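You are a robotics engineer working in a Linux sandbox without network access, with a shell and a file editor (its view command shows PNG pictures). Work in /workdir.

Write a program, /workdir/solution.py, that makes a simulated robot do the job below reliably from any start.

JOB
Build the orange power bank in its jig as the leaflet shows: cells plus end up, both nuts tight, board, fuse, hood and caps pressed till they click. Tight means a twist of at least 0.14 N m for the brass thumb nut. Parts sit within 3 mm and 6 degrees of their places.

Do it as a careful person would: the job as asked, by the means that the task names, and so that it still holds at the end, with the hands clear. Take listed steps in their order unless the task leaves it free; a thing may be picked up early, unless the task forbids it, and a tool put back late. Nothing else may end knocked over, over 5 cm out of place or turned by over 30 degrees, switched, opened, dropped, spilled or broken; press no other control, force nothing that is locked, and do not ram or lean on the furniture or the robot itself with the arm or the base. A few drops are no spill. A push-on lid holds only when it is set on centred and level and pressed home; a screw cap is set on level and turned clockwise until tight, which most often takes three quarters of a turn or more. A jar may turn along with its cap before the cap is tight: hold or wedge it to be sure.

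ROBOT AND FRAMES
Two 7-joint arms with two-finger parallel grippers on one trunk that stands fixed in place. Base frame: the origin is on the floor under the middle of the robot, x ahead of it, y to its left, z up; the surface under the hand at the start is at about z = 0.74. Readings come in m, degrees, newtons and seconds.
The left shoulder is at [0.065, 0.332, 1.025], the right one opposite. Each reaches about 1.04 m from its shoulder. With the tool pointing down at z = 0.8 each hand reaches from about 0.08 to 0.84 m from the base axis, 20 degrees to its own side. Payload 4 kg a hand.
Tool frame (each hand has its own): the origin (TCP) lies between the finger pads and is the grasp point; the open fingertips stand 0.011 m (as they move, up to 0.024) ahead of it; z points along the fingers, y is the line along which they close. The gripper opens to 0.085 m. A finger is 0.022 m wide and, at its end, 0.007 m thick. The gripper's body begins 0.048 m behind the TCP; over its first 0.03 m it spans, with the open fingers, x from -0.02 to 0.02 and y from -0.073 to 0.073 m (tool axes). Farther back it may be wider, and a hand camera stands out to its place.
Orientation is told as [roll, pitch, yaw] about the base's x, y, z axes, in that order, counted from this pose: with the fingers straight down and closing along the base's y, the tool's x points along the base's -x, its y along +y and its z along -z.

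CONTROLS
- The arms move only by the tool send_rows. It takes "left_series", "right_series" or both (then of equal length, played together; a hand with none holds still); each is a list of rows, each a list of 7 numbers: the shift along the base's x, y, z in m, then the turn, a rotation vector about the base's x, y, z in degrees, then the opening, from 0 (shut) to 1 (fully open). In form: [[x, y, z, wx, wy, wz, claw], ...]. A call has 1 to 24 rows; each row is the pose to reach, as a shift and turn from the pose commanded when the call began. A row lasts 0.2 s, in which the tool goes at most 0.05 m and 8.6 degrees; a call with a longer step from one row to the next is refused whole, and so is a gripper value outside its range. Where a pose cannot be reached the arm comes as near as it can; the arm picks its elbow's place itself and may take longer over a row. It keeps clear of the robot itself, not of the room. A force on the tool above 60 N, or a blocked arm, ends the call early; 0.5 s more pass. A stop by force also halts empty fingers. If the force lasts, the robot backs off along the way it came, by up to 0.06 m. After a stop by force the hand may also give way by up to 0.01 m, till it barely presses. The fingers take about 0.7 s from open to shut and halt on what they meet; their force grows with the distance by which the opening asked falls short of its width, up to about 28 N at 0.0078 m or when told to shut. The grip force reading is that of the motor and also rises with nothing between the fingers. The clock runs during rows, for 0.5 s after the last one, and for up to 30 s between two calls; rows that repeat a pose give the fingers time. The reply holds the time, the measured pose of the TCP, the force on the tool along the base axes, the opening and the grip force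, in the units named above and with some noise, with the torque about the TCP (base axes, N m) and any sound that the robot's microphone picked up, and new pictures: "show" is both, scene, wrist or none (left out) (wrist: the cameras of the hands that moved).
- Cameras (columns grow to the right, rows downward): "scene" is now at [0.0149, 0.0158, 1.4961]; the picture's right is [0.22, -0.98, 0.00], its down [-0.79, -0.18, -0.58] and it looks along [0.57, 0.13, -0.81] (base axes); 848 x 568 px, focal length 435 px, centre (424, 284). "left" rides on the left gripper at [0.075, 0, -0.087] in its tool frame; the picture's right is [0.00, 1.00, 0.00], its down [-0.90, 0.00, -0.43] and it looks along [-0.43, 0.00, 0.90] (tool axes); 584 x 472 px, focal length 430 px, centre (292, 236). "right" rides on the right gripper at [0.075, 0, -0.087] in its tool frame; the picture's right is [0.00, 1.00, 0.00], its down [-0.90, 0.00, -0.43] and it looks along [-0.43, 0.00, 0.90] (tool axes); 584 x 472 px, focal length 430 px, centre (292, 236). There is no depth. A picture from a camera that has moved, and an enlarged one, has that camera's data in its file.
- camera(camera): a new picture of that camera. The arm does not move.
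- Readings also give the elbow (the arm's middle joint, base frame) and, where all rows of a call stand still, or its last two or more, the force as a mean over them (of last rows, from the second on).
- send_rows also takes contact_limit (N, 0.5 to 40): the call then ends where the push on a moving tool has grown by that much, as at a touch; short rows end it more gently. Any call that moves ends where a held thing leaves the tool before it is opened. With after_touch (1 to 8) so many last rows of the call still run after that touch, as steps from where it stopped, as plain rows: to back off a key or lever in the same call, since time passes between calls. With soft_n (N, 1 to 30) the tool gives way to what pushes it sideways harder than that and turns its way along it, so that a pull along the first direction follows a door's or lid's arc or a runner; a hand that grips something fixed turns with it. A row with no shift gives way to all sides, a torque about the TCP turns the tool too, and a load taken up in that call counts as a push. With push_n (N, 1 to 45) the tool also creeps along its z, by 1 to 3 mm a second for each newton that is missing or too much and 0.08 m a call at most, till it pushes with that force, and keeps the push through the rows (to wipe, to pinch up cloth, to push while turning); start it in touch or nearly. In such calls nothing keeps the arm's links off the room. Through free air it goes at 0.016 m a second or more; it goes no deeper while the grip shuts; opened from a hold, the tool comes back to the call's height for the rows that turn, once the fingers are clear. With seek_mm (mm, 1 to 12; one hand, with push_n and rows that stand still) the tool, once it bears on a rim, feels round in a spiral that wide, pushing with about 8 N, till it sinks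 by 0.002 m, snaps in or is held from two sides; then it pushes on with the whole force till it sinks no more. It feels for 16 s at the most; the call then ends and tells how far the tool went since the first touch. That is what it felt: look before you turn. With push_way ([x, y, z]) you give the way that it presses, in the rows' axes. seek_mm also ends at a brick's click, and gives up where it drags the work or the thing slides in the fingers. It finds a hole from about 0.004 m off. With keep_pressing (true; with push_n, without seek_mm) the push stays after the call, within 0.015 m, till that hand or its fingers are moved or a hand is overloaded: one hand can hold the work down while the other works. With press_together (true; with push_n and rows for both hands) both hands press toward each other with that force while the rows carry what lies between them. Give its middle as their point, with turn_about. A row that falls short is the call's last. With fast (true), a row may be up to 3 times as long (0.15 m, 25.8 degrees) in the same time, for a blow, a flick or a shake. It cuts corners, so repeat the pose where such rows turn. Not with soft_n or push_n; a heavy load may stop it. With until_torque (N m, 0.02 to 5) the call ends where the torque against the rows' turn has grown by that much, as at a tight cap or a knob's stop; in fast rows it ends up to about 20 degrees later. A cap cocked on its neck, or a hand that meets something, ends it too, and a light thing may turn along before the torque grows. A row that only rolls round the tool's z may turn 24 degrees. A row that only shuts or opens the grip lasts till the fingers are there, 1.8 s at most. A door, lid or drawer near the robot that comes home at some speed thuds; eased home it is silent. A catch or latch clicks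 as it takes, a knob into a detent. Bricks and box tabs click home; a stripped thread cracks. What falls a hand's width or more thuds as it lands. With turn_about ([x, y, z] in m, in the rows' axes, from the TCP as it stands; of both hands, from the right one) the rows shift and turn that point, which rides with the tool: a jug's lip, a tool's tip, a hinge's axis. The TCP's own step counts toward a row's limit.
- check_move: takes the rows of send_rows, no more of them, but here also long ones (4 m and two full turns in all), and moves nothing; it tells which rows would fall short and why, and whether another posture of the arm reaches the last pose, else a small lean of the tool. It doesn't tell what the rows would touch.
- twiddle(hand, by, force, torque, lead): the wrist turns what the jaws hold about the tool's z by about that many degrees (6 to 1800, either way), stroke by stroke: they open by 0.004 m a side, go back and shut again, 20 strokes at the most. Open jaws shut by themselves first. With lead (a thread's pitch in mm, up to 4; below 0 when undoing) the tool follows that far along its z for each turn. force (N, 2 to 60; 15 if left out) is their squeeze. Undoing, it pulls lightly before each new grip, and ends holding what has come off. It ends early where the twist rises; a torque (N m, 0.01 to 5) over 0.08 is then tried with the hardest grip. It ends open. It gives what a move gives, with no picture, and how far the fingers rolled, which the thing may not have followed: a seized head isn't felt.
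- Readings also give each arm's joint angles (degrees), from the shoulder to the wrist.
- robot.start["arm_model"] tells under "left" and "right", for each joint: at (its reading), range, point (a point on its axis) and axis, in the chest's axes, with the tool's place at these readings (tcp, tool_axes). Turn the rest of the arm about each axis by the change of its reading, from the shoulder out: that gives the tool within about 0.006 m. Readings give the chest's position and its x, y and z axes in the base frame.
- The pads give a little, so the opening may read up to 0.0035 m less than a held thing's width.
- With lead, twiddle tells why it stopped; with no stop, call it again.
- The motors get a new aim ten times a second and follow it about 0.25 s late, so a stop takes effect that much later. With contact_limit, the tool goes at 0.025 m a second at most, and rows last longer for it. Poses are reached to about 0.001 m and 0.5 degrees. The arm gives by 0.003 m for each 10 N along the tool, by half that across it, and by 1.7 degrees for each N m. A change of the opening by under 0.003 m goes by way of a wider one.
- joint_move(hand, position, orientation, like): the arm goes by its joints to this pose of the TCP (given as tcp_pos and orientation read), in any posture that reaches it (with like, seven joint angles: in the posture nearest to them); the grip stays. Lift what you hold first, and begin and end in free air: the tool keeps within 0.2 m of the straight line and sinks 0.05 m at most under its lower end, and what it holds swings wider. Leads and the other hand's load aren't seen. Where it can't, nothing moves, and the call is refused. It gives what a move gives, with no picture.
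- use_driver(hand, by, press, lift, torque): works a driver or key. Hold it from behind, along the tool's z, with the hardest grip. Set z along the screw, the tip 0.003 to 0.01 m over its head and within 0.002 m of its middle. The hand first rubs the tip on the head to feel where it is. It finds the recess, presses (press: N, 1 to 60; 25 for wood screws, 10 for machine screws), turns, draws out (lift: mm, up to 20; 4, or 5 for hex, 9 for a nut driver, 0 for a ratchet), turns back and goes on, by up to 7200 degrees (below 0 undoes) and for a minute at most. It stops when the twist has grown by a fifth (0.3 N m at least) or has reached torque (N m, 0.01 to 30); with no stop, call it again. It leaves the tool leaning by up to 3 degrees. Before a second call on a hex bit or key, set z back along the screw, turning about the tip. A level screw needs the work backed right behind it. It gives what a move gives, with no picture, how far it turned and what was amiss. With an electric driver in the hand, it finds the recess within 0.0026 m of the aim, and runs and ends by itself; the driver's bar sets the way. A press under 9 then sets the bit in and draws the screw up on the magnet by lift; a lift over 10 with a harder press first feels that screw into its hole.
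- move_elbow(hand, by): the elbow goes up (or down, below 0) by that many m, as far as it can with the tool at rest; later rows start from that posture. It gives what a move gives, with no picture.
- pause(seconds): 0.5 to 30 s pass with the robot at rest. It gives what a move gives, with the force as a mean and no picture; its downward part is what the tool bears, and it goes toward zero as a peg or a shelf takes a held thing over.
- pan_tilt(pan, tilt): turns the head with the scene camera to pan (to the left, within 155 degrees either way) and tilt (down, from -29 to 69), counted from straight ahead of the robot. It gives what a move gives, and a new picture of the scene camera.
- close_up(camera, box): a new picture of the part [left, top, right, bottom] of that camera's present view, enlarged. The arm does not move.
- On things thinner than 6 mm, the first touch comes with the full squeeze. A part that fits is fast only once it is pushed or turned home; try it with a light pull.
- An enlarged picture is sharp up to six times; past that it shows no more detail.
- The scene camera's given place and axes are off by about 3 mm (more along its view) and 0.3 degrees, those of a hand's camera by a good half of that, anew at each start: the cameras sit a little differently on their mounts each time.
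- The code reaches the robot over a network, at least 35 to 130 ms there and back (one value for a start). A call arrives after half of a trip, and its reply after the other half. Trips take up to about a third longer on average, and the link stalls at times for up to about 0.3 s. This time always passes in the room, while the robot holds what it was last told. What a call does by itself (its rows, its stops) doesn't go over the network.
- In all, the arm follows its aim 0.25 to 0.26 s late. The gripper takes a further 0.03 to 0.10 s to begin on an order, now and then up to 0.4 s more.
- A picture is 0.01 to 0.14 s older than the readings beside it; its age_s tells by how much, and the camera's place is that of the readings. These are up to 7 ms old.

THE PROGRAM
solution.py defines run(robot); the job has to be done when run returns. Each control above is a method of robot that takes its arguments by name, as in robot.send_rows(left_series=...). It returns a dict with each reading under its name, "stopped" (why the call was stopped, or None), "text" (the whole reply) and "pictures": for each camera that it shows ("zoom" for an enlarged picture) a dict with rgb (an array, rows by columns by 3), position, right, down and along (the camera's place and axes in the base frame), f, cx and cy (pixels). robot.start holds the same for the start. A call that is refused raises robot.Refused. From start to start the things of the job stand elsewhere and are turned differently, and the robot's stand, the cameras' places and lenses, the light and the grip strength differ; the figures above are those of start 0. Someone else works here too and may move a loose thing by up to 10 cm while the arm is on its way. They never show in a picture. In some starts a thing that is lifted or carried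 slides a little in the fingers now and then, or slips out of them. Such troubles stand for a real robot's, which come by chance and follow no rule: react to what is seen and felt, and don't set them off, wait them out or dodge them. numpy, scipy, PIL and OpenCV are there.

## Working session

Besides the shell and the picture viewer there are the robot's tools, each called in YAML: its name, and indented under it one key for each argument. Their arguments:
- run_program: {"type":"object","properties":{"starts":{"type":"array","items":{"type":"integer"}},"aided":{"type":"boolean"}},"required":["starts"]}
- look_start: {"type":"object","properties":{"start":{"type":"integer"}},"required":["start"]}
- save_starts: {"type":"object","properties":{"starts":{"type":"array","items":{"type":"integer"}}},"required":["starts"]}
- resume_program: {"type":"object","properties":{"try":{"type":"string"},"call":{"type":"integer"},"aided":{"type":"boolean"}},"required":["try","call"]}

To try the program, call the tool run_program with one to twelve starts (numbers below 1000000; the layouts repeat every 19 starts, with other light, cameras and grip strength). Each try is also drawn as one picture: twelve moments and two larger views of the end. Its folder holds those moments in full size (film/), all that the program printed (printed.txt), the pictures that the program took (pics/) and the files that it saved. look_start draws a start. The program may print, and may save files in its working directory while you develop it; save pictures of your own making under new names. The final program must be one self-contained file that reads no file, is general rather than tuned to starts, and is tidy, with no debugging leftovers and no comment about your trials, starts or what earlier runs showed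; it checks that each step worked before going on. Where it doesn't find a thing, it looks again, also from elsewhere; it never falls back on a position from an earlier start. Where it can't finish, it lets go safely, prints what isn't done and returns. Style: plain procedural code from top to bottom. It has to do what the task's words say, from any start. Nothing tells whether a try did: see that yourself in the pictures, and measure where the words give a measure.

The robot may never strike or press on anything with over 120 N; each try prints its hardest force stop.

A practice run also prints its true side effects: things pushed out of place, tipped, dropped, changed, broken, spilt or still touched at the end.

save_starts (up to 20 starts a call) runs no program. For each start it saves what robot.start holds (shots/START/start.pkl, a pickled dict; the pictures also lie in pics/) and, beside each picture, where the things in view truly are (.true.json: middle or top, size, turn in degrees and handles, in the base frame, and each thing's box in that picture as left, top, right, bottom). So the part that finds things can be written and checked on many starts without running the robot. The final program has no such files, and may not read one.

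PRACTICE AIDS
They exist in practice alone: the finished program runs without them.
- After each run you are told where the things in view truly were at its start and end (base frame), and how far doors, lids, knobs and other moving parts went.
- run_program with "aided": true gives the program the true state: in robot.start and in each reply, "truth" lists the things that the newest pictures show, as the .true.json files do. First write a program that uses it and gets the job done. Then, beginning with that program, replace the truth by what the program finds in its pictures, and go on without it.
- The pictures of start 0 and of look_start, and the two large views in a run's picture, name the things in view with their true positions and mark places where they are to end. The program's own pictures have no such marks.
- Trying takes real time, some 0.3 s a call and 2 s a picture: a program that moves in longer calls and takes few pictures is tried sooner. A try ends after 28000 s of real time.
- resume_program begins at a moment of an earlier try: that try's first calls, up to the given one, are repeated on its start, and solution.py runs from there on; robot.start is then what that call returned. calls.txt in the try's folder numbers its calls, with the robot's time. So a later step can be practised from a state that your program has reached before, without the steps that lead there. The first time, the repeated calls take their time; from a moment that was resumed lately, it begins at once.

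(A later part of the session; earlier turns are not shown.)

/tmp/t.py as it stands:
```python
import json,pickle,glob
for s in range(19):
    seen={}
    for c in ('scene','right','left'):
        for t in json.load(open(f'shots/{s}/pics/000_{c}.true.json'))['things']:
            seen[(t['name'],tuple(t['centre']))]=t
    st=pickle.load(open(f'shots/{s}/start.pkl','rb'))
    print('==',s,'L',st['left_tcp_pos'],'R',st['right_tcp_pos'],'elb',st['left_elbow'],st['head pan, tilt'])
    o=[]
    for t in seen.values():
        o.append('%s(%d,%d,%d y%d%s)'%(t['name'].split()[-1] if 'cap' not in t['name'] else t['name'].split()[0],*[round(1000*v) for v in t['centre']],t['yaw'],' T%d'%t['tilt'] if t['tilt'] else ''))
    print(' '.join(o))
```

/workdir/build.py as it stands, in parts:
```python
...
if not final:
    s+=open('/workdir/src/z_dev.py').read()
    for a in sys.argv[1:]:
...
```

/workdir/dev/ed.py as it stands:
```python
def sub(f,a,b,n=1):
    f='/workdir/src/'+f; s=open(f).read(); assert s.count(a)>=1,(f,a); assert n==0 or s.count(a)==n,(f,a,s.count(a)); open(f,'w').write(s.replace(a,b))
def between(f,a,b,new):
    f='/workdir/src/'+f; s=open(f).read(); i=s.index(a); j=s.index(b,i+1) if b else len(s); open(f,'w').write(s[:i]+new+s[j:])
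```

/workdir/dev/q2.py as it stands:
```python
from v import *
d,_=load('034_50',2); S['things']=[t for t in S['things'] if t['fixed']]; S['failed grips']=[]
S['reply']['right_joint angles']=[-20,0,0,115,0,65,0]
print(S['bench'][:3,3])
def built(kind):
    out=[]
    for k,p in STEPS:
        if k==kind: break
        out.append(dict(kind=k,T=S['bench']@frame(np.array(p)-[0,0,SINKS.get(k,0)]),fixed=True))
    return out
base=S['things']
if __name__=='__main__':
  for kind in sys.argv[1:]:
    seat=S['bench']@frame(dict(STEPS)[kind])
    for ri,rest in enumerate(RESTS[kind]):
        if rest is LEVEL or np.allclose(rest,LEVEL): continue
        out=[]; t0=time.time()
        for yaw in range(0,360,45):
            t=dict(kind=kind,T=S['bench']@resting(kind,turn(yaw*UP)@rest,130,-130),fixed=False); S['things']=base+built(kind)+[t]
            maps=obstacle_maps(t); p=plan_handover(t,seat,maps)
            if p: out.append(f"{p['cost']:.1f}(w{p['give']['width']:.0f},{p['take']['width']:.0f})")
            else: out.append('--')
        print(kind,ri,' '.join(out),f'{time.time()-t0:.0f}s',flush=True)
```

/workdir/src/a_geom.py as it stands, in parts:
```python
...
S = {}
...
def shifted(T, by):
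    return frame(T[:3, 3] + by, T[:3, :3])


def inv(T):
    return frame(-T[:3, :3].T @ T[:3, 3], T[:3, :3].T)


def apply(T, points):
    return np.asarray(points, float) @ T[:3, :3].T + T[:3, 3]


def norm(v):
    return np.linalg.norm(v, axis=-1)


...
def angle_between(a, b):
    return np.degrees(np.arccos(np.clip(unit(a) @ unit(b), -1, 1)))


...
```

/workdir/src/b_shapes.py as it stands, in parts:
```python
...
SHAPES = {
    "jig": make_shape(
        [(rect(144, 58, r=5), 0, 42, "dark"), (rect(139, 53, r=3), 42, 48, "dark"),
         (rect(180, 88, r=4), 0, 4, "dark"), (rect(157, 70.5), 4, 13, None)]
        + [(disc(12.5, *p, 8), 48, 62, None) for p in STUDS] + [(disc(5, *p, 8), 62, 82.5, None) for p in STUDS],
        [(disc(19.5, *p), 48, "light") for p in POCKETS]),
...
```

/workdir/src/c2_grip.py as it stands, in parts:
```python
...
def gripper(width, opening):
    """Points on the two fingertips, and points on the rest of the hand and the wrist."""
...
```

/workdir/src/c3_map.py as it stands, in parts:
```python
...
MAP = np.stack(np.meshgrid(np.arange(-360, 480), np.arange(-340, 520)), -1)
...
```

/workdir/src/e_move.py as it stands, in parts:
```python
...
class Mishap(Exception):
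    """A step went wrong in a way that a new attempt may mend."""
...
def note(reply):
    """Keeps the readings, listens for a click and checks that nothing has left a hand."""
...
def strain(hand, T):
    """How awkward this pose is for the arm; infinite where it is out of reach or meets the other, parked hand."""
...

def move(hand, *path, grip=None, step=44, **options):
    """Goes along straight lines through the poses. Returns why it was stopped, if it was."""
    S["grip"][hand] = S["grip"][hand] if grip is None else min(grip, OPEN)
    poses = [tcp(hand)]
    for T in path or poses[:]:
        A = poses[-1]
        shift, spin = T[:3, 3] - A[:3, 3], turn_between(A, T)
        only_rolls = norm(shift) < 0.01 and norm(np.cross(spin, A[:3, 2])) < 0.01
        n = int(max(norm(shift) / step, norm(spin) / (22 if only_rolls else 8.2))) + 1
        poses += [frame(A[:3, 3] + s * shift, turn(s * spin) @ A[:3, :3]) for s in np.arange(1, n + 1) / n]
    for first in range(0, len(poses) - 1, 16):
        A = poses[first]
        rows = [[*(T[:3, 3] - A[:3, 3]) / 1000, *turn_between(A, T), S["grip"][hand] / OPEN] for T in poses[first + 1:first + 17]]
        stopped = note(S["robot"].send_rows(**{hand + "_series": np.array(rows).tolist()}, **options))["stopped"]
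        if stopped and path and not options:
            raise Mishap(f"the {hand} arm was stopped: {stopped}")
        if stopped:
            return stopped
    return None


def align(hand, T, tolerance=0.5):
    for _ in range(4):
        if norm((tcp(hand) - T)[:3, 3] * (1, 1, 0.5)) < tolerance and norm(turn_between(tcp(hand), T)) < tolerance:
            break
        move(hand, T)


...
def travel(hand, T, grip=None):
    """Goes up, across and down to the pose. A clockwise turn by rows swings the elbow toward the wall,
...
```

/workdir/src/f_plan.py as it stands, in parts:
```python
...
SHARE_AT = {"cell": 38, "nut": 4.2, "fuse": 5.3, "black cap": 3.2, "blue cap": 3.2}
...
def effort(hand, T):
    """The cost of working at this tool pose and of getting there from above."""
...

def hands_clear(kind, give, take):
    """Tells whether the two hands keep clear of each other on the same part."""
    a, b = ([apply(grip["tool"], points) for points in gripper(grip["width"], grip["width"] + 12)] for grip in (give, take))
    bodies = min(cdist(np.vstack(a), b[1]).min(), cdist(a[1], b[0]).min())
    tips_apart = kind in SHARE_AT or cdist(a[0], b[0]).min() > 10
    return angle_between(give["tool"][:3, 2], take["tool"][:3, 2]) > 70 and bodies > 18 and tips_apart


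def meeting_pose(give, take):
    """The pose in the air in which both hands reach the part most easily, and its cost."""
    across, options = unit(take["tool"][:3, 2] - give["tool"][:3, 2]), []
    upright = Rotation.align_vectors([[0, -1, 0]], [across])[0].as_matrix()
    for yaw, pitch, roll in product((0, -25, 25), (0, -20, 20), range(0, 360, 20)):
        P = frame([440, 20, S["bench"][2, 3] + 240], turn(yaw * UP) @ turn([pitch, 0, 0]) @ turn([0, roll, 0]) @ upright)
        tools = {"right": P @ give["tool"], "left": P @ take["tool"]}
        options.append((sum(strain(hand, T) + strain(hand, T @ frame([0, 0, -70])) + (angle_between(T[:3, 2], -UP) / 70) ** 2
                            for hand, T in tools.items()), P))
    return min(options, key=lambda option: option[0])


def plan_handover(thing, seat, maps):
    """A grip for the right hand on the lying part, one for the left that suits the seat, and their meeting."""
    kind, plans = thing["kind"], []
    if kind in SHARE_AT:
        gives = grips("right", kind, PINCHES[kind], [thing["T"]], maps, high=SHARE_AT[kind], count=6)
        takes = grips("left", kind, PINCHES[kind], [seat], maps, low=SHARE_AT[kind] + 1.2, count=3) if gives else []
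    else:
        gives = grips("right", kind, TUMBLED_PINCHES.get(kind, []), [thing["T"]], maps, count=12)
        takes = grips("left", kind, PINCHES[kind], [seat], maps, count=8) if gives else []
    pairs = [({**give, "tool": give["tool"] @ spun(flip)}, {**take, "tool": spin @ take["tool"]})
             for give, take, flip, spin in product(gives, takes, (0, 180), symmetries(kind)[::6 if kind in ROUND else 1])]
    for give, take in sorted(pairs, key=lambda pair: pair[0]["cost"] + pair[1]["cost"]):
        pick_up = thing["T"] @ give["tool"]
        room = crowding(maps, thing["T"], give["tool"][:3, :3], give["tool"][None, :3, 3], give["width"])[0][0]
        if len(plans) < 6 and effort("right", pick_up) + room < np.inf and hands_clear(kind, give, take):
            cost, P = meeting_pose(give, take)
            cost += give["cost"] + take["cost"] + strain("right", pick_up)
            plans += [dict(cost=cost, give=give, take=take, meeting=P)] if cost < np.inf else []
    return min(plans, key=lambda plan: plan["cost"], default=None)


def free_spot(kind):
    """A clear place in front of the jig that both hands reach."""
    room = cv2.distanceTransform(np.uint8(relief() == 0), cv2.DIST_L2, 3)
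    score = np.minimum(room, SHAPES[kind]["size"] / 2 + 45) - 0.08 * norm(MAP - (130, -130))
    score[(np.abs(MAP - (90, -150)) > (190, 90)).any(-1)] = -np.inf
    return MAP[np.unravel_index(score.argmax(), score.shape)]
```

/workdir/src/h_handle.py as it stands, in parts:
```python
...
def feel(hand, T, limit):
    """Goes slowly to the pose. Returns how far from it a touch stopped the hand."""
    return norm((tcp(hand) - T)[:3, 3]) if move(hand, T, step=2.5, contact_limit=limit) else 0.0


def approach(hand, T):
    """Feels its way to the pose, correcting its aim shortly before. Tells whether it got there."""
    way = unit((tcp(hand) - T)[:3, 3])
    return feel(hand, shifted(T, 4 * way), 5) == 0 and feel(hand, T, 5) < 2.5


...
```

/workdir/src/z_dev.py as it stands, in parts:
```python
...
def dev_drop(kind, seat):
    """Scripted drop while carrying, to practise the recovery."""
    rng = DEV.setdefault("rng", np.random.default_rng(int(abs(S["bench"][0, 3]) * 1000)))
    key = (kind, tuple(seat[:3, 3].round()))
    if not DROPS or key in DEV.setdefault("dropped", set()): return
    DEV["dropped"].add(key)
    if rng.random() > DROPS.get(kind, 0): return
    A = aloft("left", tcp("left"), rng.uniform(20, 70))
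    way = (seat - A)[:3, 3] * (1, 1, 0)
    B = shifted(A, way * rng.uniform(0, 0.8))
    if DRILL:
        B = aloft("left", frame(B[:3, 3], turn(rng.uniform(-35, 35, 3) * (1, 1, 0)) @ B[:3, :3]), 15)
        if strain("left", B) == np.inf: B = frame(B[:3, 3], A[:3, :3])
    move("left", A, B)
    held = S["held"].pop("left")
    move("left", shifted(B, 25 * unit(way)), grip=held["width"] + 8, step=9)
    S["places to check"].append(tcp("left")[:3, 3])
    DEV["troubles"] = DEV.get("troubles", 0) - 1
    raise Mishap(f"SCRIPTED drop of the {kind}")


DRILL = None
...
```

```bash
cd /workdir/runs; grep -a "blocked" 03[4-8]*/log.txt | cut -c1-260 | head -20; grep -a "!!" 038*/log.txt | grep -av "SCRIPTED\|recovered" | cut -c1-150
```

```text
038_start19/log.txt:850 #431   > the left forearm leant on something, up to 51 N | stopped in row 6 (left hand): the arm was blocked (forearm on something outside); the commanded pose is now the measured one
038_start19/log.txt:850 #431 !! Trouble: the left arm was stopped: stopped in row 6 (left hand): the arm was blocked (forearm on something outside); the commanded pose is now the measured one.
038_start24/log.txt:1129 #577   > the left upper arm leant on something, up to 246 N | stopped in row 9 (left hand): the arm was blocked (upper arm on something outside); the commanded pose is now the measured one
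038_start24/log.txt:1129 #577 !! Trouble: the left arm was stopped: stopped in row 9 (left hand): the arm was blocked (upper arm on something outside); the commanded pose is now the measured one.
038_start24/log.txt:1133 #578   > the left upper arm leant on something, up to 270 N | stopped (left hand): the arm was blocked (upper arm on something outside); the commanded pose is now the measured one
038_start24/log.txt:1133 #578 !! Trouble: the left arm was stopped: stopped (left hand): the arm was blocked (upper arm on something outside); the commanded pose is now the measured one.
038_start24/log.txt:1136 #579   > the left upper arm leant on something, up to 288 N | stopped (left hand): the arm was blocked (upper arm on something outside); the commanded pose is now the measured one
038_start24/log.txt:1136 #579 !! Trouble: the left arm was stopped: stopped (left hand): the arm was blocked (upper arm on something outside); the commanded pose is now the measured one.
038_start24/log.txt:1138 #580   > the left upper arm leant on something, up to 120 N | stopped (left hand): the arm was blocked (upper arm on something outside); the commanded pose is now the measured one
038_start24/log.txt:1138 #580 !! Trouble: the left arm was stopped: stopped (left hand): the arm was blocked (upper arm on something outside); the commanded pose is now the measured one.
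038_start24/log.txt:1140 #581   > the left upper arm leant on something, up to 56 N | stopped (left hand): the arm was blocked (upper arm on something outside); the commanded pose is now the measured one
038_start24/log.txt:1140 #581 !! Trouble: the left arm was stopped: stopped (left hand): the arm was blocked (upper arm on something outside); the commanded pose is now the measured one.
038_start24/log.txt:1141 #582   > the left upper arm leant on something, up to 54 N | stopped (left hand): the arm was blocked (upper arm on something outside); the commanded pose is now the measured one
038_start24/log.txt:1141 #582 !! Trouble: the left arm was stopped: stopped (left hand): the arm was blocked (upper arm on something outside); the commanded pose is now the measured one.
038_start24/log.txt:1143 #583   > the left upper arm leant on something, up to 94 N | stopped (left hand): the arm was blocked (upper arm on something outside); the commanded pose is now the measured one
038_start24/log.txt:1143 #583 !! Trouble: the left arm was stopped: stopped (left hand): the arm was blocked (upper arm on something outside); the commanded pose is now the measured one.
038_start24/log.txt:1144 #584   > the left upper arm leant on something, up to 86 N | stopped (left hand): the arm was blocked (upper arm on something outside); the commanded pose is now the measured one
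038_start24/log.txt:1144 #584 !! Trouble: the left arm was stopped: stopped (left hand): the arm was blocked (upper arm on something outside); the commanded pose is now the measured one.
038_start24/log.txt:1145 #585   > the left upper arm leant on something, up to 43 N | stopped (left hand): the arm was blocked (upper arm on something outside); the commanded pose is now the measured one
038_start24/log.txt:1145 #585 !! Trouble: the left arm was stopped: stopped (left hand): the arm was blocked (upper arm on something outside); the commanded pose is now the measured one.
038_start19/log.txt:850 #431 !! Trouble: the left arm was stopped: stopped in row 6 (left hand): the arm was blocked (forearm on something outside); t
038_start19/log.txt:1140 #593 !! Trouble: the fuse slipped out of the right hand.
038_start19/log.txt:1522 #794 !! Trouble: the fingers did not get hold of the blue cap.
038_start19/log.txt:1576 #828 !! Trouble: the fingers did not get hold of the blue cap.
038_start19/log.txt:1629 #862 !! Trouble: the fingers did not get hold of the blue cap.
038_start19/log.txt:1683 #896 !! Trouble: the fingers did not get hold of the blue cap.
038_start19/log.txt:1736 #928 !! Trouble: the fingers did not get hold of the blue cap.
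038_start19/log.txt:1791 #962 !! Trouble: the fingers did not get hold of the blue cap.
038_start19/log.txt:1842 #998 !! Trouble: the fingers did not get hold of the blue cap.
038_start19/log.txt:1891 #1034 !! Trouble: the fingers did not get hold of the blue cap.
038_start19/log.txt:1896 #1036 !! Not done: blue cap, nut.
038_start21/log.txt:725 #375 !! Trouble: the fingers did not get hold of the blue cap.
038_start21/log.txt:836 #438 !! Trouble: the fingers did not get hold of the blue cap.
038_start21/log.txt:948 #493 !! Trouble: the fingers did not get hold of the blue cap.
038_start21/log.txt:1058 #552 !! Trouble: the fingers did not get hold of the blue cap.
038_start21/log.txt:1174 #615 !! Trouble: the fingers did not get hold of the blue cap.
038_start21/log.txt:1284 #672 !! Trouble: the fingers did not get hold of the blue cap.
038_start21/log.txt:1455 #764 !! Trouble: there is no room to grip the hood.
038_start21/log.txt:1469 #765 !! Not done: hood, black cap, cell, spacer, fuse, blue cap, nut.
038_start22/log.txt:764 #415 !! Trouble: there is no room to grip the black cap.
038_start22/log.txt:792 #428 !! Trouble: there is no room to grip the black cap.
038_start22/log.txt:821 #443 !! Trouble: there is no room to grip the black cap.
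038_start22/log.txt:848 #458 !! Trouble: there is no room to grip the black cap.
038_start22/log.txt:876 #472 !! Trouble: there is no room to grip the black cap.
038_start22/log.txt:910 #487 !! Trouble: there is no room to grip the black cap.
038_start22/log.txt:938 #502 !! Trouble: there is no room to grip the black cap.
038_start22/log.txt:950 #504 !! Not done: black cap, cell, spacer, fuse, blue cap, nut.
038_start24/log.txt:1129 #577 !! Trouble: the left arm was stopped: stopped in row 9 (left hand): the arm was blocked (upper arm on something outside)
038_start24/log.txt:1133 #578 !! Trouble: the left arm was stopped: stopped (left hand): the arm was blocked (upper arm on something outside); the com
038_start24/log.txt:1136 #579 !! Trouble: the left arm was stopped: stopped (left hand): the arm was blocked (upper arm on something outside); the com
038_start24/log.txt:1138 #580 !! Trouble: the left arm was stopped: stopped (left hand): the arm was blocked (upper arm on something outside); the com
038_start24/log.txt:1140 #581 !! Trouble: the left arm was stopped: stopped (left hand): the arm was blocked (upper arm on something outside); the com
038_start24/log.txt:1141 #582 !! Trouble: the left arm was stopped: stopped (left hand): the arm was blocked (upper arm on something outside); the com
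038_start24/log.txt:1143 #583 !! Trouble: the left arm was stopped: stopped (left hand): the arm was blocked (upper arm on something outside); the com
038_start24/log.txt:1144 #584 !! Trouble: the left arm was stopped: stopped (left hand): the arm was blocked (upper arm on something outside); the com
038_start24/log.txt:1145 #585 !! Trouble: the left arm was stopped: stopped (left hand): the arm was blocked (upper arm on something outside); the com
038_start24/log.txt:1146 #586 !! Trouble: the left arm was stopped: stopped (left hand): the arm was blocked (upper arm on something outside); the com
038_start24/log.txt:1146 #586 !! Not done: cell, spacer, fuse, blue cap, nut.
038_start26/log.txt:1055 #569 !! Trouble: the black cap could not be gripped for fitting.
038_start26/log.txt:1262 #694 !! Trouble: the fingers did not get hold of the black cap.
038_start26/log.txt:1406 #763 !! Trouble: the black cap slipped out of the right hand.
038_start26/log.txt:1451 #789 !! Trouble: there is no room to grip the black cap.
038_start26/log.txt:1482 #804 !! Trouble: there is no room to grip the black cap.
038_start26/log.txt:1508 #817 !! Trouble: there is no room to grip the black cap.
038_start26/log.txt:1530 #830 !! Trouble: there is no room to grip the black cap.
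038_start26/log.txt:1538 #832 !! Not done: black cap, cell, spacer, fuse, blue cap, nut.
038_start27/log.txt:764 #395 !! Trouble: the black cap slipped out of the left hand.
038_start27/log.txt:1115 #575 !! Trouble: the right arm finds no way.
038_start27/log.txt:1808 #951 !! Trouble: the blue cap could not be gripped for fitting.
038_start27/log.txt:2126 #1114 !! Trouble: the blue cap could not be gripped for fitting.
038_start27/log.txt:2451 #1279 !! Trouble: the blue cap could not be gripped for fitting.
038_start27/log.txt:2509 #1311 !! Cut short.
038_start29/log.txt:1574 #769 !! Trouble: the fingers did not get hold of the blue cap.
038_start29/log.txt:1627 #799 !! Trouble: the fingers did not get hold of the blue cap.
038_start29/log.txt:1682 #831 !! Trouble: the fingers did not get hold of the blue cap.
038_start29/log.txt:1735 #860 !! Trouble: the fingers did not get hold of the blue cap.
038_start29/log.txt:1792 #894 !! Trouble: the fingers did not get hold of the blue cap.
038_start29/log.txt:1844 #924 !! Trouble: the fingers did not get hold of the blue cap.
038_start29/log.txt:1896 #956 !! Trouble: the fingers did not get hold of the blue cap.
038_start29/log.txt:1962 #988 !! Not done: blue cap, nut.
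038_start30/log.txt:757 #379 !! Trouble: the fingers did not get hold of the black cap.
038_start30/log.txt:1043 #524 !! Trouble: the left hand could not take the black cap.
038_start30/log.txt:1114 #558 !! Trouble: the fingers did not get hold of the black cap.
038_start30/log.txt:1233 #622 !! Trouble: the fingers did not get hold of the black cap.
038_start30/log.txt:1379 #697 !! Trouble: the fingers did not get hold of the black cap.
038_start30/log.txt:1664 #853 !! Trouble: there is no room to grip the cell.
038_start30/log.txt:1687 #868 !! Trouble: there is no room to grip the cell.
038_start30/log.txt:1716 #883 !! Trouble: there is no room to grip the cell.
038_start30/log.txt:1746 #898 !! Trouble: there is no room to grip the cell.
038_start30/log.txt:1772 #913 !! Trouble: there is no room to grip the cell.
038_start30/log.txt:1800 #928 !! Trouble: there is no room to grip the cell.
038_start30/log.txt:1826 #943 !! Trouble: there is no room to grip the cell.
038_start30/log.txt:1836 #945 !! Not done: cell, spacer, fuse, blue cap, nut.
038_start32/log.txt:1562 #854 !! Trouble: the spacer could not be gripped for fitting.
038_start32/log.txt:1996 #1101 !! Trouble: the spacer could not be gripped for fitting.
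038_start32/log.txt:2142 #1196 !! Trouble: the fingers did not get hold of the black cap.
038_start32/log.txt:2212 #1243 !! Trouble: the fingers did not get hold of the black cap.
038_start32/log.txt:2282 #1290 !! Trouble: the fingers did not get hold of the black cap.
038_start32/log.txt:2355 #1338 !! Trouble: the fingers did not get hold of the black cap.
038_start32/log.txt:2422 #1381 !! Trouble: the fingers did not get hold of the black cap.
038_start32/log.txt:2426 #1383 !! Not done: spacer, fuse, blue cap, nut.
038_start34/log.txt:747 #382 !! Trouble: the fingers did not get hold of the black cap.
038_start34/log.txt:1327 #713 !! Trouble: the black cap could not be gripped for fitting.
038_start34/log.txt:1672 #911 !! Trouble: the black cap could not be gripped for fitting.
038_start34/log.txt:2008 #1099 !! Trouble: the black cap could not be gripped for fitting.
038_start34/log.txt:2364 #1301 !! Trouble: the black cap could not be gripped for fitting.
038_start34/log.txt:2508 #1390 !! Cut short.
```

```bash
cd /workdir/runs; grep -a -B8 -A3 "#431   >" 038_start19/log.txt | cut -c1-200; echo; grep -a -B6 -A2 "#577   >" 038_start24/log.txt | cut -c1-200; for d in 034* 038*; do echo $d $(grep -a "elbow room" $d/log.txt | tail -1 | cut -c1-100); done; sed -n 570,580p 038_start24/calls.txt | cut -c1-250
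```

```text
782 #398   held v27 black cap 0.56 [-0.4  0.  -1. ][-0.   0.6 -0.1] [ 85.7 -90.2 225.7] yaw 179.8 tilt 0.7
798 #404 !! recovered black cap
798 #404 ==== step 4 cell cpu 101
817 #417   inspect v28 cell 0.76 [-283.9   90.7   31.6] yaw 15.2 tilt 0.2
817 #417 plan cell direct 1.4 None
817 #417 pick left cell cost 1.4 lean 10 open 28
838 #423   hover v29 cell 0.87 [-283.9   90.7   32.3] yaw 17.3 tilt 0.0
845 #429   got [-0.4  1.8 -0.3] 17.9
850 #431   > the left forearm leant on something, up to 51 N | stopped in row 6 (left hand): the arm was blocked (forearm on something outside); the commanded pose is now the measured one
850 #431   elbow room 84 [-13.0, 48.2, -4.5, 57.3, -7.3, 83.7, 72.8]
850 #431 !! Trouble: the left arm was stopped: stopped in row 6 (left hand): the arm was blocked (forearm on something outside); the commanded pose is now the measured one.
850 #431 ==== step 4 cell cpu 108

1099 #557 ==== step 4 cell cpu 166
1111 #566   inspect v39 cell 0.47 [-113.2  146.3   35.5] yaw -0.2 tilt 4.0
1111 #566 plan cell direct 0.5 None
1111 #566 pick left cell cost 0.5 lean 10 open 28
1118 #571   hover v40 cell 0.69 [-115.3  146.    34.9] yaw 2.8 tilt 0.0
1124 #575   got [ 0.2 -0.2  1.2] 18.3
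1129 #577   > the left upper arm leant on something, up to 246 N | stopped in row 9 (left hand): the arm was blocked (upper arm on something outside); the commanded pose is now the measured one
1129 #577   elbow room 37 [-27.8, 37.6, -45.3, 98.6, -12.3, 7.7, -6.8]
1129 #577 !! Trouble: the left arm was stopped: stopped in row 9 (left hand): the arm was blocked (upper arm on something outside); the commanded pose is now the measured one.
034_start49
034_start50 1112 #721 elbow room 122 [22.2, -12.2, 11.7, 122.2, 2.6, 69.7, -1.6]
034_start51 582 #389 elbow room 125 [22.5, -11.9, 12.2, 122.7, 2.2, 68.6, -1.2]
034_start52 1361 #843 elbow room 123 [-6.0, 41.7, 8.5, 108.5, -54.9, 23.3, -26.7]
034_start53 339 #201 elbow room 119 [-6.3, 48.5, -7.8, 71.6, 6.4, 60.5, -98.5]
034_start54 195 #99 elbow room 111 [-15.7, 54.7, -5.4, 50.9, -4.2, 68.5, -126.5]
034_start55 638 #432 elbow room 119 [-9.7, 29.8, -8.9, 130.3, 12.4, 20.7, 139.5]
034_start56 499 #306 elbow room 109 [-7.2, 55.5, -3.5, 60.5, 3.3, 64.1, -127.0]
034_start58
034_start59
034_start64
034_start66 1174 #785 elbow room 100 [-33.8, 41.5, -10.4, 113.2, -40.2, 15.2, -26.4]
038_start19 850 #431 elbow room 84 [-13.0, 48.2, -4.5, 57.3, -7.3, 83.7, 72.8]
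038_start21
038_start22
038_start24 1129 #577 elbow room 37 [-27.8, 37.6, -45.3, 98.6, -12.3, 7.7, -6.8]
038_start26 426 #230 elbow room 79 [-37.5, 43.8, -33.5, 96.3, -37.7, 44.8, -61.1]
038_start27 960 #505 elbow room 121 [-5.7, 50.8, -9.4, 56.6, 8.1, 73.0, -36.2]
038_start29 755 #356 elbow room 87 [-11.8, 51.4, 11.4, 115.4, -73.2, 102.5, 19.8]
038_start30 1662 #851 elbow room 96 [-11.8, 44.0, -15.6, 84.5, -9.8, 53.2, -83.6]
038_start32 372 #190 elbow room 70 [-24.5, 28.4, -39.9, 123.2, -33.9, 8.2, -51.4]
038_start34
570 1118.1 s pause
571 1118.2 s close_up
572 1119.3 s send_rows
573 1121.7 s send_rows
574 1122.7 s send_rows
575 1123.7 s send_rows
576 1126.1 s send_rows
577 1129.3 s send_rows
578 1133.3 s joint_move
579 1136.3 s joint_move
580 1137.6 s joint_move
```

```bash
cd /workdir/dev; cat > /tmp/e1.py <<'E'
from ed import *
between('f_plan.py','def hands_clear(','def meeting_pose','''def closeness(kind, give, take):
    """The cost of the two hands coming near each other on the same part."""
    a, b = ([apply(grip["tool"], points) for points in gripper(grip["width"], grip["width"] + 12)] for grip in (give, take))
    bodies = min(cdist(np.vstack(a), b[1]).min(), cdist(a[1], b[0]).min())
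    apart = bodies > 9 if kind in SHARE_AT else bodies > 18 and cdist(a[0], b[0]).min() > 10
    return max(18 - bodies, 0) / 9 if apart and angle_between(give["tool"][:3, 2], take["tool"][:3, 2]) > 70 else np.inf


''')
sub('f_plan.py','''        if len(plans) < 6 and effort("right", pick_up) + room < np.inf and hands_clear(kind, give, take):
            cost, P = meeting_pose(give, take)
            cost += give["cost"] + take["cost"] + strain("right", pick_up)
''','''        if len(plans) < 8 and effort("right", pick_up) + room < np.inf and (near := closeness(kind, give, take)) < np.inf:
            cost, P = meeting_pose(give, take)
            cost += give["cost"] + take["cost"] + strain("right", pick_up) + near
''')
sub('f_plan.py','''    score = np.minimum(room, SHAPES[kind]["size"] / 2 + 45) - 0.08 * norm(MAP - (130, -130))
''','''    score = np.minimum(room, SHAPES[kind]["size"] / 2 + 45) - 0.08 * norm(MAP - apply(inv(S["bench"]), [430, 30, 0])[:2])
''')
sub('h_handle.py','''    return feel(hand, shifted(T, 4 * way), 5) == 0 and feel(hand, T, 5) < 2.5
''','''    short = np.inf if feel(hand, shifted(T, 4 * way), 5) else feel(hand, T, 5)
    if short == 0:
        align(hand, T, 0.7)
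    return short < 2.5
''')
sub('e_move.py','''def move(hand, *path,''','''def give_up(hand, stopped):
    if "outside" in stopped:
        note(S["robot"].move_elbow(hand=hand, by=0.1))
    raise Mishap(f"the {hand} arm was stopped: {stopped}")


def move(hand, *path,''')
sub('e_move.py','''            raise Mishap(f"the {hand} arm was stopped: {stopped}")
        if stopped:''','''            give_up(hand, stopped)
        if stopped:''')
sub('e_move.py','''        if stopped:
            raise Mishap(f"the {hand} arm was stopped: {stopped}")

''','''        if stopped:
            give_up(hand, stopped)

''')
sub('z_dev.py','''    move("left", A, B)
''','''    travel("left", B) if DRILL else move("left", A, B)
''')
E
PYTHONPATH=. python /tmp/e1.py; python q2.py "black cap" nut "blue cap" fuse & python q2.py board plate hood cell; wait; cat v.py | head -40
```

```text
[539.69 155.01 739.76]
black cap 1 7.3(w19,12) 7.3(w19,12) 7.3(w19,12) 7.4(w19,12) 7.3(w19,12) 7.3(w19,12) 7.3(w19,12) 7.4(w19,12) 33s
[539.69 155.01 739.76]
board 1 5.2(w36,7) 5.1(w36,7) 5.0(w36,7) 5.0(w36,7) 5.0(w36,7) 5.1(w36,7) 5.2(w36,7) 5.2(w36,7) 56s
black cap 2 5.7(w12,12) 5.9(w12,12) 5.9(w12,12) 6.4(w12,12) 6.0(w12,12) 5.9(w12,12) 5.7(w12,12) 5.7(w12,12) 37s
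board 2 4.8(w2,7) 5.6(w2,7) 4.8(w2,7) 4.7(w2,7) 4.7(w2,7) 6.6(w2,7) 6.4(w2,7) 5.1(w2,7) 46s
black cap 3 8.0(w12,12) 8.0(w12,12) 8.0(w12,12) 8.0(w12,12) 8.0(w12,12) 8.0(w12,12) 8.0(w12,12) 8.0(w12,12) 39s
plate 1 4.9(w45,14) 5.0(w45,14) 5.0(w45,14) 5.0(w45,14) 4.9(w45,14) 5.0(w45,14) 4.9(w45,14) 4.9(w45,14) 47s
nut 1 6.0(w20,20) 6.1(w20,20) 6.1(w20,20) 6.1(w20,20) 6.1(w20,20) 6.1(w20,20) 6.0(w20,20) 6.0(w20,20) 41s
plate 2 5.7(w2,14) -- -- 6.0(w2,14) 5.4(w2,14) 6.4(w2,14) 5.4(w2,14) 5.3(w2,14) 30s
blue cap 1 5.6(w14,14) 5.8(w14,14) 5.8(w14,14) 6.2(w14,14) 5.8(w14,14) 5.8(w14,14) 5.6(w14,14) 5.6(w14,14) 41s
hood 1 2.3(w63,58) 2.4(w63,58) 2.5(w63,58) 2.5(w63,58) 2.5(w63,58) 2.5(w63,58) 2.4(w63,58) 2.3(w63,58) 36s
blue cap 2 7.5(w7,14) 7.5(w7,14) 7.5(w7,14) 7.5(w7,14) 7.5(w7,14) 7.5(w7,14) 7.5(w7,14) 7.5(w7,14) 52s
hood 2 2.5(w63,58) 2.4(w63,58) 2.3(w63,58) 2.3(w63,58) 2.4(w63,58) 2.4(w63,58) 2.5(w63,58) 2.7(w63,58) 38s
fuse 0 6.9(w19,6) 6.9(w19,6) 6.9(w19,6) 7.0(w19,6) 6.9(w19,6) 6.9(w19,6) 6.9(w19,6) 7.0(w19,6) 23s
hood 3 4.7(w58,58) 4.8(w58,58) 4.7(w58,58) 4.7(w58,58) 4.7(w58,58) 4.8(w58,58) 4.8(w58,58) 4.6(w58,58) 26s
fuse 2 5.6(w6,6) 5.8(w6,6) 5.8(w6,6) 6.2(w6,6) 5.8(w6,6) 5.8(w6,6) 5.6(w6,6) 5.6(w6,6) 18s
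hood 4 2.7(w58,58) 2.9(w58,58) 2.7(w58,58) 2.7(w58,58) 2.6(w63,58) 2.6(w63,58) 2.6(w63,58) 2.7(w58,58) 27s
fuse 3 7.8(w6,6) 7.9(w6,6) 7.8(w6,6) 7.8(w6,6) 7.8(w6,6) 7.9(w6,6) 7.8(w6,6) 7.8(w6,6) 22s
hood 5 1.9(w63,58) 2.0(w63,58) 1.9(w63,58) 2.1(w63,58) 2.1(w58,58) 2.3(w58,58) 2.1(w58,58) 2.1(w63,58) 26s
cell 1 2.2(w18,18) 2.3(w18,18) 2.3(w18,18) 2.3(w18,18) 2.3(w18,18) 2.3(w18,18) 2.2(w18,18) 2.2(w18,18) 31s
cell 2 -- 6.1(w18,18) 4.7(w18,18) 5.7(w18,18) 4.7(w18,18) 4.4(w18,18) 4.3(w18,18) -- 28s
import sys,pickle,glob; sys.path[:0]=['/workdir/src','/workdir/dev']
from t import *
from i_job import *
def rundir(r):
    return r if '/' in r else sorted(glob.glob(f'/workdir/runs/*_start{r}' if '_' not in r else f'/workdir/runs/{r.replace("_","_start")}'))[-1]
def load(r,n):
    d=pickle.load(open(f'{rundir(r)}/v/{n}.pkl','rb')); S.update(d['S']); pics=[]
    for p in d['pics']:
        rgb=cv2.imdecode(p['jpg'],1); q=picture(dict(rgb=rgb,f=p['f'],cx=p['centre'][0],cy=p['centre'][1]),p['T']); q.update(rgb=rgb,tool=p['tool'],op=p['op']); q['covered']=finger_mask(q,p['tool'],p['op']); pics.append(q)
    return d,pics
if __name__=='__main__':
    ims=[]; a=sys.argv[1:]; raw_='raw' in a; a=[x for x in a if x!='raw']
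    for x in a:
        r,ns=x.split(':')
        for n in ns.split(','):
            d,pics=load(r,n); ims+=[draw(p,[] if raw_ else d['items'],txt=f'{r} v{n} {d["what"]}') for p in pics]
    cols=4 if len(ims)>6 else 3 if len(ims)>4 else 2 if len(ims) in(2,4) else 3
    sheet(ims,cols=cols,scale=.66 if len(ims)>6 else .8 if len(ims)>2 else 1)
```

```bash
cd /workdir/dev; grep -ah "plan fuse\|plan black" ../runs/034*/log.txt | cut -d' ' -f3- | sort | uniq -c | sort -rn | head -40; cat t6.py par.sh
```

```text
      8 plan fuse direct inf None
      7 plan black cap direct inf None
      6 plan black cap direct 0.5 None
      6 plan black cap direct 0.4 None
      6 plan black cap direct 0.3 None
      3 plan black cap direct 1.2 None
      3 plan black cap direct 0.2 None
      2 plan fuse direct inf handover 7.3
      2 plan fuse direct inf handover 7.2
      2 plan fuse direct inf handover 7.0
      2 plan fuse direct inf handover 6.8
      2 plan black cap direct inf handover 4.8
      2 plan black cap direct 0.6 None
      1 plan fuse direct inf handover 8.0
      1 plan fuse direct inf handover 7.8
      1 plan fuse direct inf handover 7.5
      1 plan fuse direct inf handover 7.4
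      1 plan fuse direct inf handover 6.9
      1 plan fuse direct inf handover 6.7
      1 plan black cap direct inf handover 5.0
      1 plan black cap direct 5.0 None
      1 plan black cap direct 4.7 None
      1 plan black cap direct 3.2 None
      1 plan black cap direct 2.1 None
      1 plan black cap direct 1.7 None
      1 plan black cap direct 1.5 None
      1 plan black cap direct 1.4 None
      1 plan black cap direct 1.3 None
      1 plan black cap direct 1.1 None
      1 plan black cap direct 0.9 None
      1 plan black cap direct 0.7 None
from t import *
from f_plan import *
def flat(kind,T):
    shape=SHAPES[kind]; axis, middle = np.abs(T[2, :3]).argmax(), apply(T, shape["middle"]); lean = np.degrees(np.cross(T[:3, axis] * np.sign(T[2, axis]), UP))
    if norm(lean)>7: return lifted(kind,T)
    F=frame(middle, turn(lean)) @ shifted(T, -middle); h=rise(kind,F); return shifted(F,-h*UP) if h<2.5 else F
SEAT={'cell':(-36,12,28),'spacer':(0,0,62),'plate':(0,0,73),'nut':(57,9,80),'board':(0,0,83),'fuse':(0,11,89.5),'hood':(0,0,42),'black cap':(24,-8,105.5),'blue cap':(0,-8,105.5)}
for s in map(int,sys.argv[1:]):
    O=raw(s); S['bench']=J=O['jig']; S['things']=pickle.load(open(f'sv/known{s}.pkl','rb')); S['failed grips']=[]; S['held']={}
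    S['reply']={'left_joint angles':[8,-10,0,120,0,70,0],'right_joint angles':[-20,0,0,115,0,65,0]}; out=[]; T0=time.time()
    for kind in SEAT:
        th=loose(kind)
        if kind=='cell': th=sorted(th,key=lambda t:middle_of(t)[1])[-1:]
        for n,t in enumerate(th):
            c=[np.array(x['centre'])*1000 for x in O['things'] if NAME[x['name']]==kind]; c=min(c,key=lambda c:norm(c-middle_of(t))) if c else None
            if kind in ('nut','fuse','blue cap') and c is not None and norm(c-middle_of(t))<12: t['T']=shifted(t['T'],c-middle_of(t))
            t['T']=flat(kind,t['T'])
            if kind=='nut': t['T']=frame([*t['T'][:2,3],740])
            t0=time.time(); maps=obstacle_maps(t); seat=J@frame(np.multiply(SEAT[kind],(1-2*n,1,1))); g=grips('left',kind,PINCHES[kind],[t['T'],shifted(seat,-.5*UP)],maps)
            if g and g[0]['cost']<6:
                g=g[0]; T=t['T']@g['tool']
                if g['cost']>1.6: out.append(f"{kind[:5]} {g['cost']:.1f} l{angle_between(T[:3,2],-UP):.0f}")
            else:
                p=plan_handover(t,seat,maps)
                out.append(f"{kind[:5]} "+(f"(A{g[0]['cost']:.0f})" if g else '')+(f"B{p['cost']:.1f}" if p else 'C'+str([round(x['cost'],1) for h in('left','right') for x in grips(h,kind,PINCHES[kind],[t['T']],maps)])))
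            if time.time()-t0>4: out.append(f'[{kind} {time.time()-t0:.0f}s]')
            t['T']=seat if kind!='cell' else shifted(seat,-20*UP); t['fixed']=True
    print(s,'; '.join(out).replace('np.float64',''),f'{time.time()-T0:.0f}s',flush=True)
export OMP_NUM_THREADS=1 OPENBLAS_NUM_THREADS=1; (python $1 19 21 23 25 27 29 31 33 35 37 > /tmp/o1 2>&1 & python $1 20 22 24 26 28 30 32 34 36 >/tmp/o2 2>&1; wait); sort -s -n -k1,1 /tmp/o1 /tmp/o2 | tr -d "'"
```

```bash
cd /workdir/dev; sh par.sh t6.py
```

```text
19 [cell 4s]; nut 2.7 l10; fuse B6.6 18s
20 fuse B6.7; hood (A6)C[(3.3), (0.6)]; [blue cap 5s] 22s
21 fuse B6.9; hood 2.2 l20; black 3.5 l10; black B7.1; [blue cap 4s] 20s
22 fuse B6.9; [blue cap 5s] 16s
23 fuse B7.4; hood (A6)C[(3.4), (0.5)]; blue  1.8 l10; [blue cap 9s] 22s
24 fuse B6.8; hood 2.1 l20; black 3.4 l26 15s
25 plate 2.7 l12; nut 3.4 l20; fuse B6.8; black 3.9 l10; black 3.3 l20; [blue cap 6s] 19s
26 fuse C[(2.9)]; hood 2.0 l20; blue  1.8 l10 15s
27 nut 2.7 l20; board 3.6 l23; fuse B6.7; blue  3.1 l10; [blue cap 8s] 19s
28 nut (A8)C[(5.2), (2.1)]; [nut 4s]; board 2.8 l23; fuse C[(1.1)] 15s
29 nut 4.9 l30; fuse C[(1.9)]; hood C[(0.9)]; [blue cap 4s] 19s
30 fuse B6.7; hood C[(0.5)]; black 2.4 l10 16s
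31 [cell 6s]; nut 2.7 l20; fuse B6.9; black 2.0 l10 19s
32 nut 1.7 l10; board 1.6 l2; black 2.3 l10; [blue cap 4s] 19s
33 board 3.8 l22; fuse B7.3; hood 2.4 l20 14s
34 plate 2.0 l10; nut 2.2 l10; [nut 5s]; fuse C[(1.9)]; hood 3.6 l30 15s
35 nut 1.7 l10; fuse C[(2.9)] 14s
36 plate 1.7 l0; board 1.6 l0; hood 2.0 l20; blue  2.1 l10; [blue cap 9s] 18s
37 plate 2.4 l10; fuse B7.0 12s
```

```bash
cd /workdir/runs; for d in 02[2-5]* 032* 033* 034*; do echo "$d: $(grep -a '!!' $d/log.txt | grep -av SCRIPTED | grep -ao 'the [a-z ]* slipped out of the [a-z]*\|is built\|Cut short\|Not done' | sed 's/slipped out of the //; s/^the //' | tr '\n' ';')"; done
```

```text
022_start19: 
023_start19: 
023_start20: 
023_start21: 
023_start22: 
024_start23: 
024_start24: 
024_start25: 
024_start26: 
024_start27: 
024_start28: 
024_start29: 
024_start30: 
025_start31: 
025_start32: 
025_start33: 
025_start34: 
025_start35: 
025_start36: 
025_start37: 
032_start39: Not done;
032_start40: Not done;
032_start41: fuse right;is built;
032_start42: cell left;plate left;is built;
032_start43: is built;
032_start44: is built;
032_start45: Not done;
032_start46: cell left;hood left;hood left;Cut short;
032_start47: Not done;
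032_start48: is built;
033_start39: Cut short;
033_start40: Cut short;
033_start41: spacer left;Cut short;
033_start43: Cut short;
033_start45: spacer left;Cut short;
033_start47: Cut short;
034_start49: board left;Not done;
034_start50: is built;
034_start51: is built;
034_start52: cell left;is built;
034_start53: black cap left;black cap left;is built;
034_start54: black cap left;black cap left;is built;
034_start55: is built;
034_start56: is built;
034_start58: is built;
034_start59: black cap left;Cut short;
034_start64: black cap left;Cut short;
034_start66: cell left;fuse right;fuse left;fuse left;black cap left;Cut short;grep: 022_start19/log.txt: No such file or directory
grep: 023_start19/log.txt: No such file or directory
grep: 023_start20/log.txt: No such file or directory
grep: 023_start21/log.txt: No such file or directory
grep: 023_start22/log.txt: No such file or directory
grep: 024_start23/log.txt: No such file or directory
grep: 024_start24/log.txt: No such file or directory
grep: 024_start25/log.txt: No such file or directory
grep: 024_start26/log.txt: No such file or directory
grep: 024_start27/log.txt: No such file or directory
grep: 024_start28/log.txt: No such file or directory
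grep: 024_start29/log.txt: No such file or directory
grep: 024_start30/log.txt: No such file or directory
grep: 025_start31/log.txt: No such file or directory
grep: 025_start32/log.txt: No such file or directory
grep: 025_start33/log.txt: No such file or directory
grep: 025_start34/log.txt: No such file or directory
grep: 025_start35/log.txt: No such file or directory
grep: 025_start36/log.txt: No such file or directory
grep: 025_start37/log.txt: No such file or directory
```

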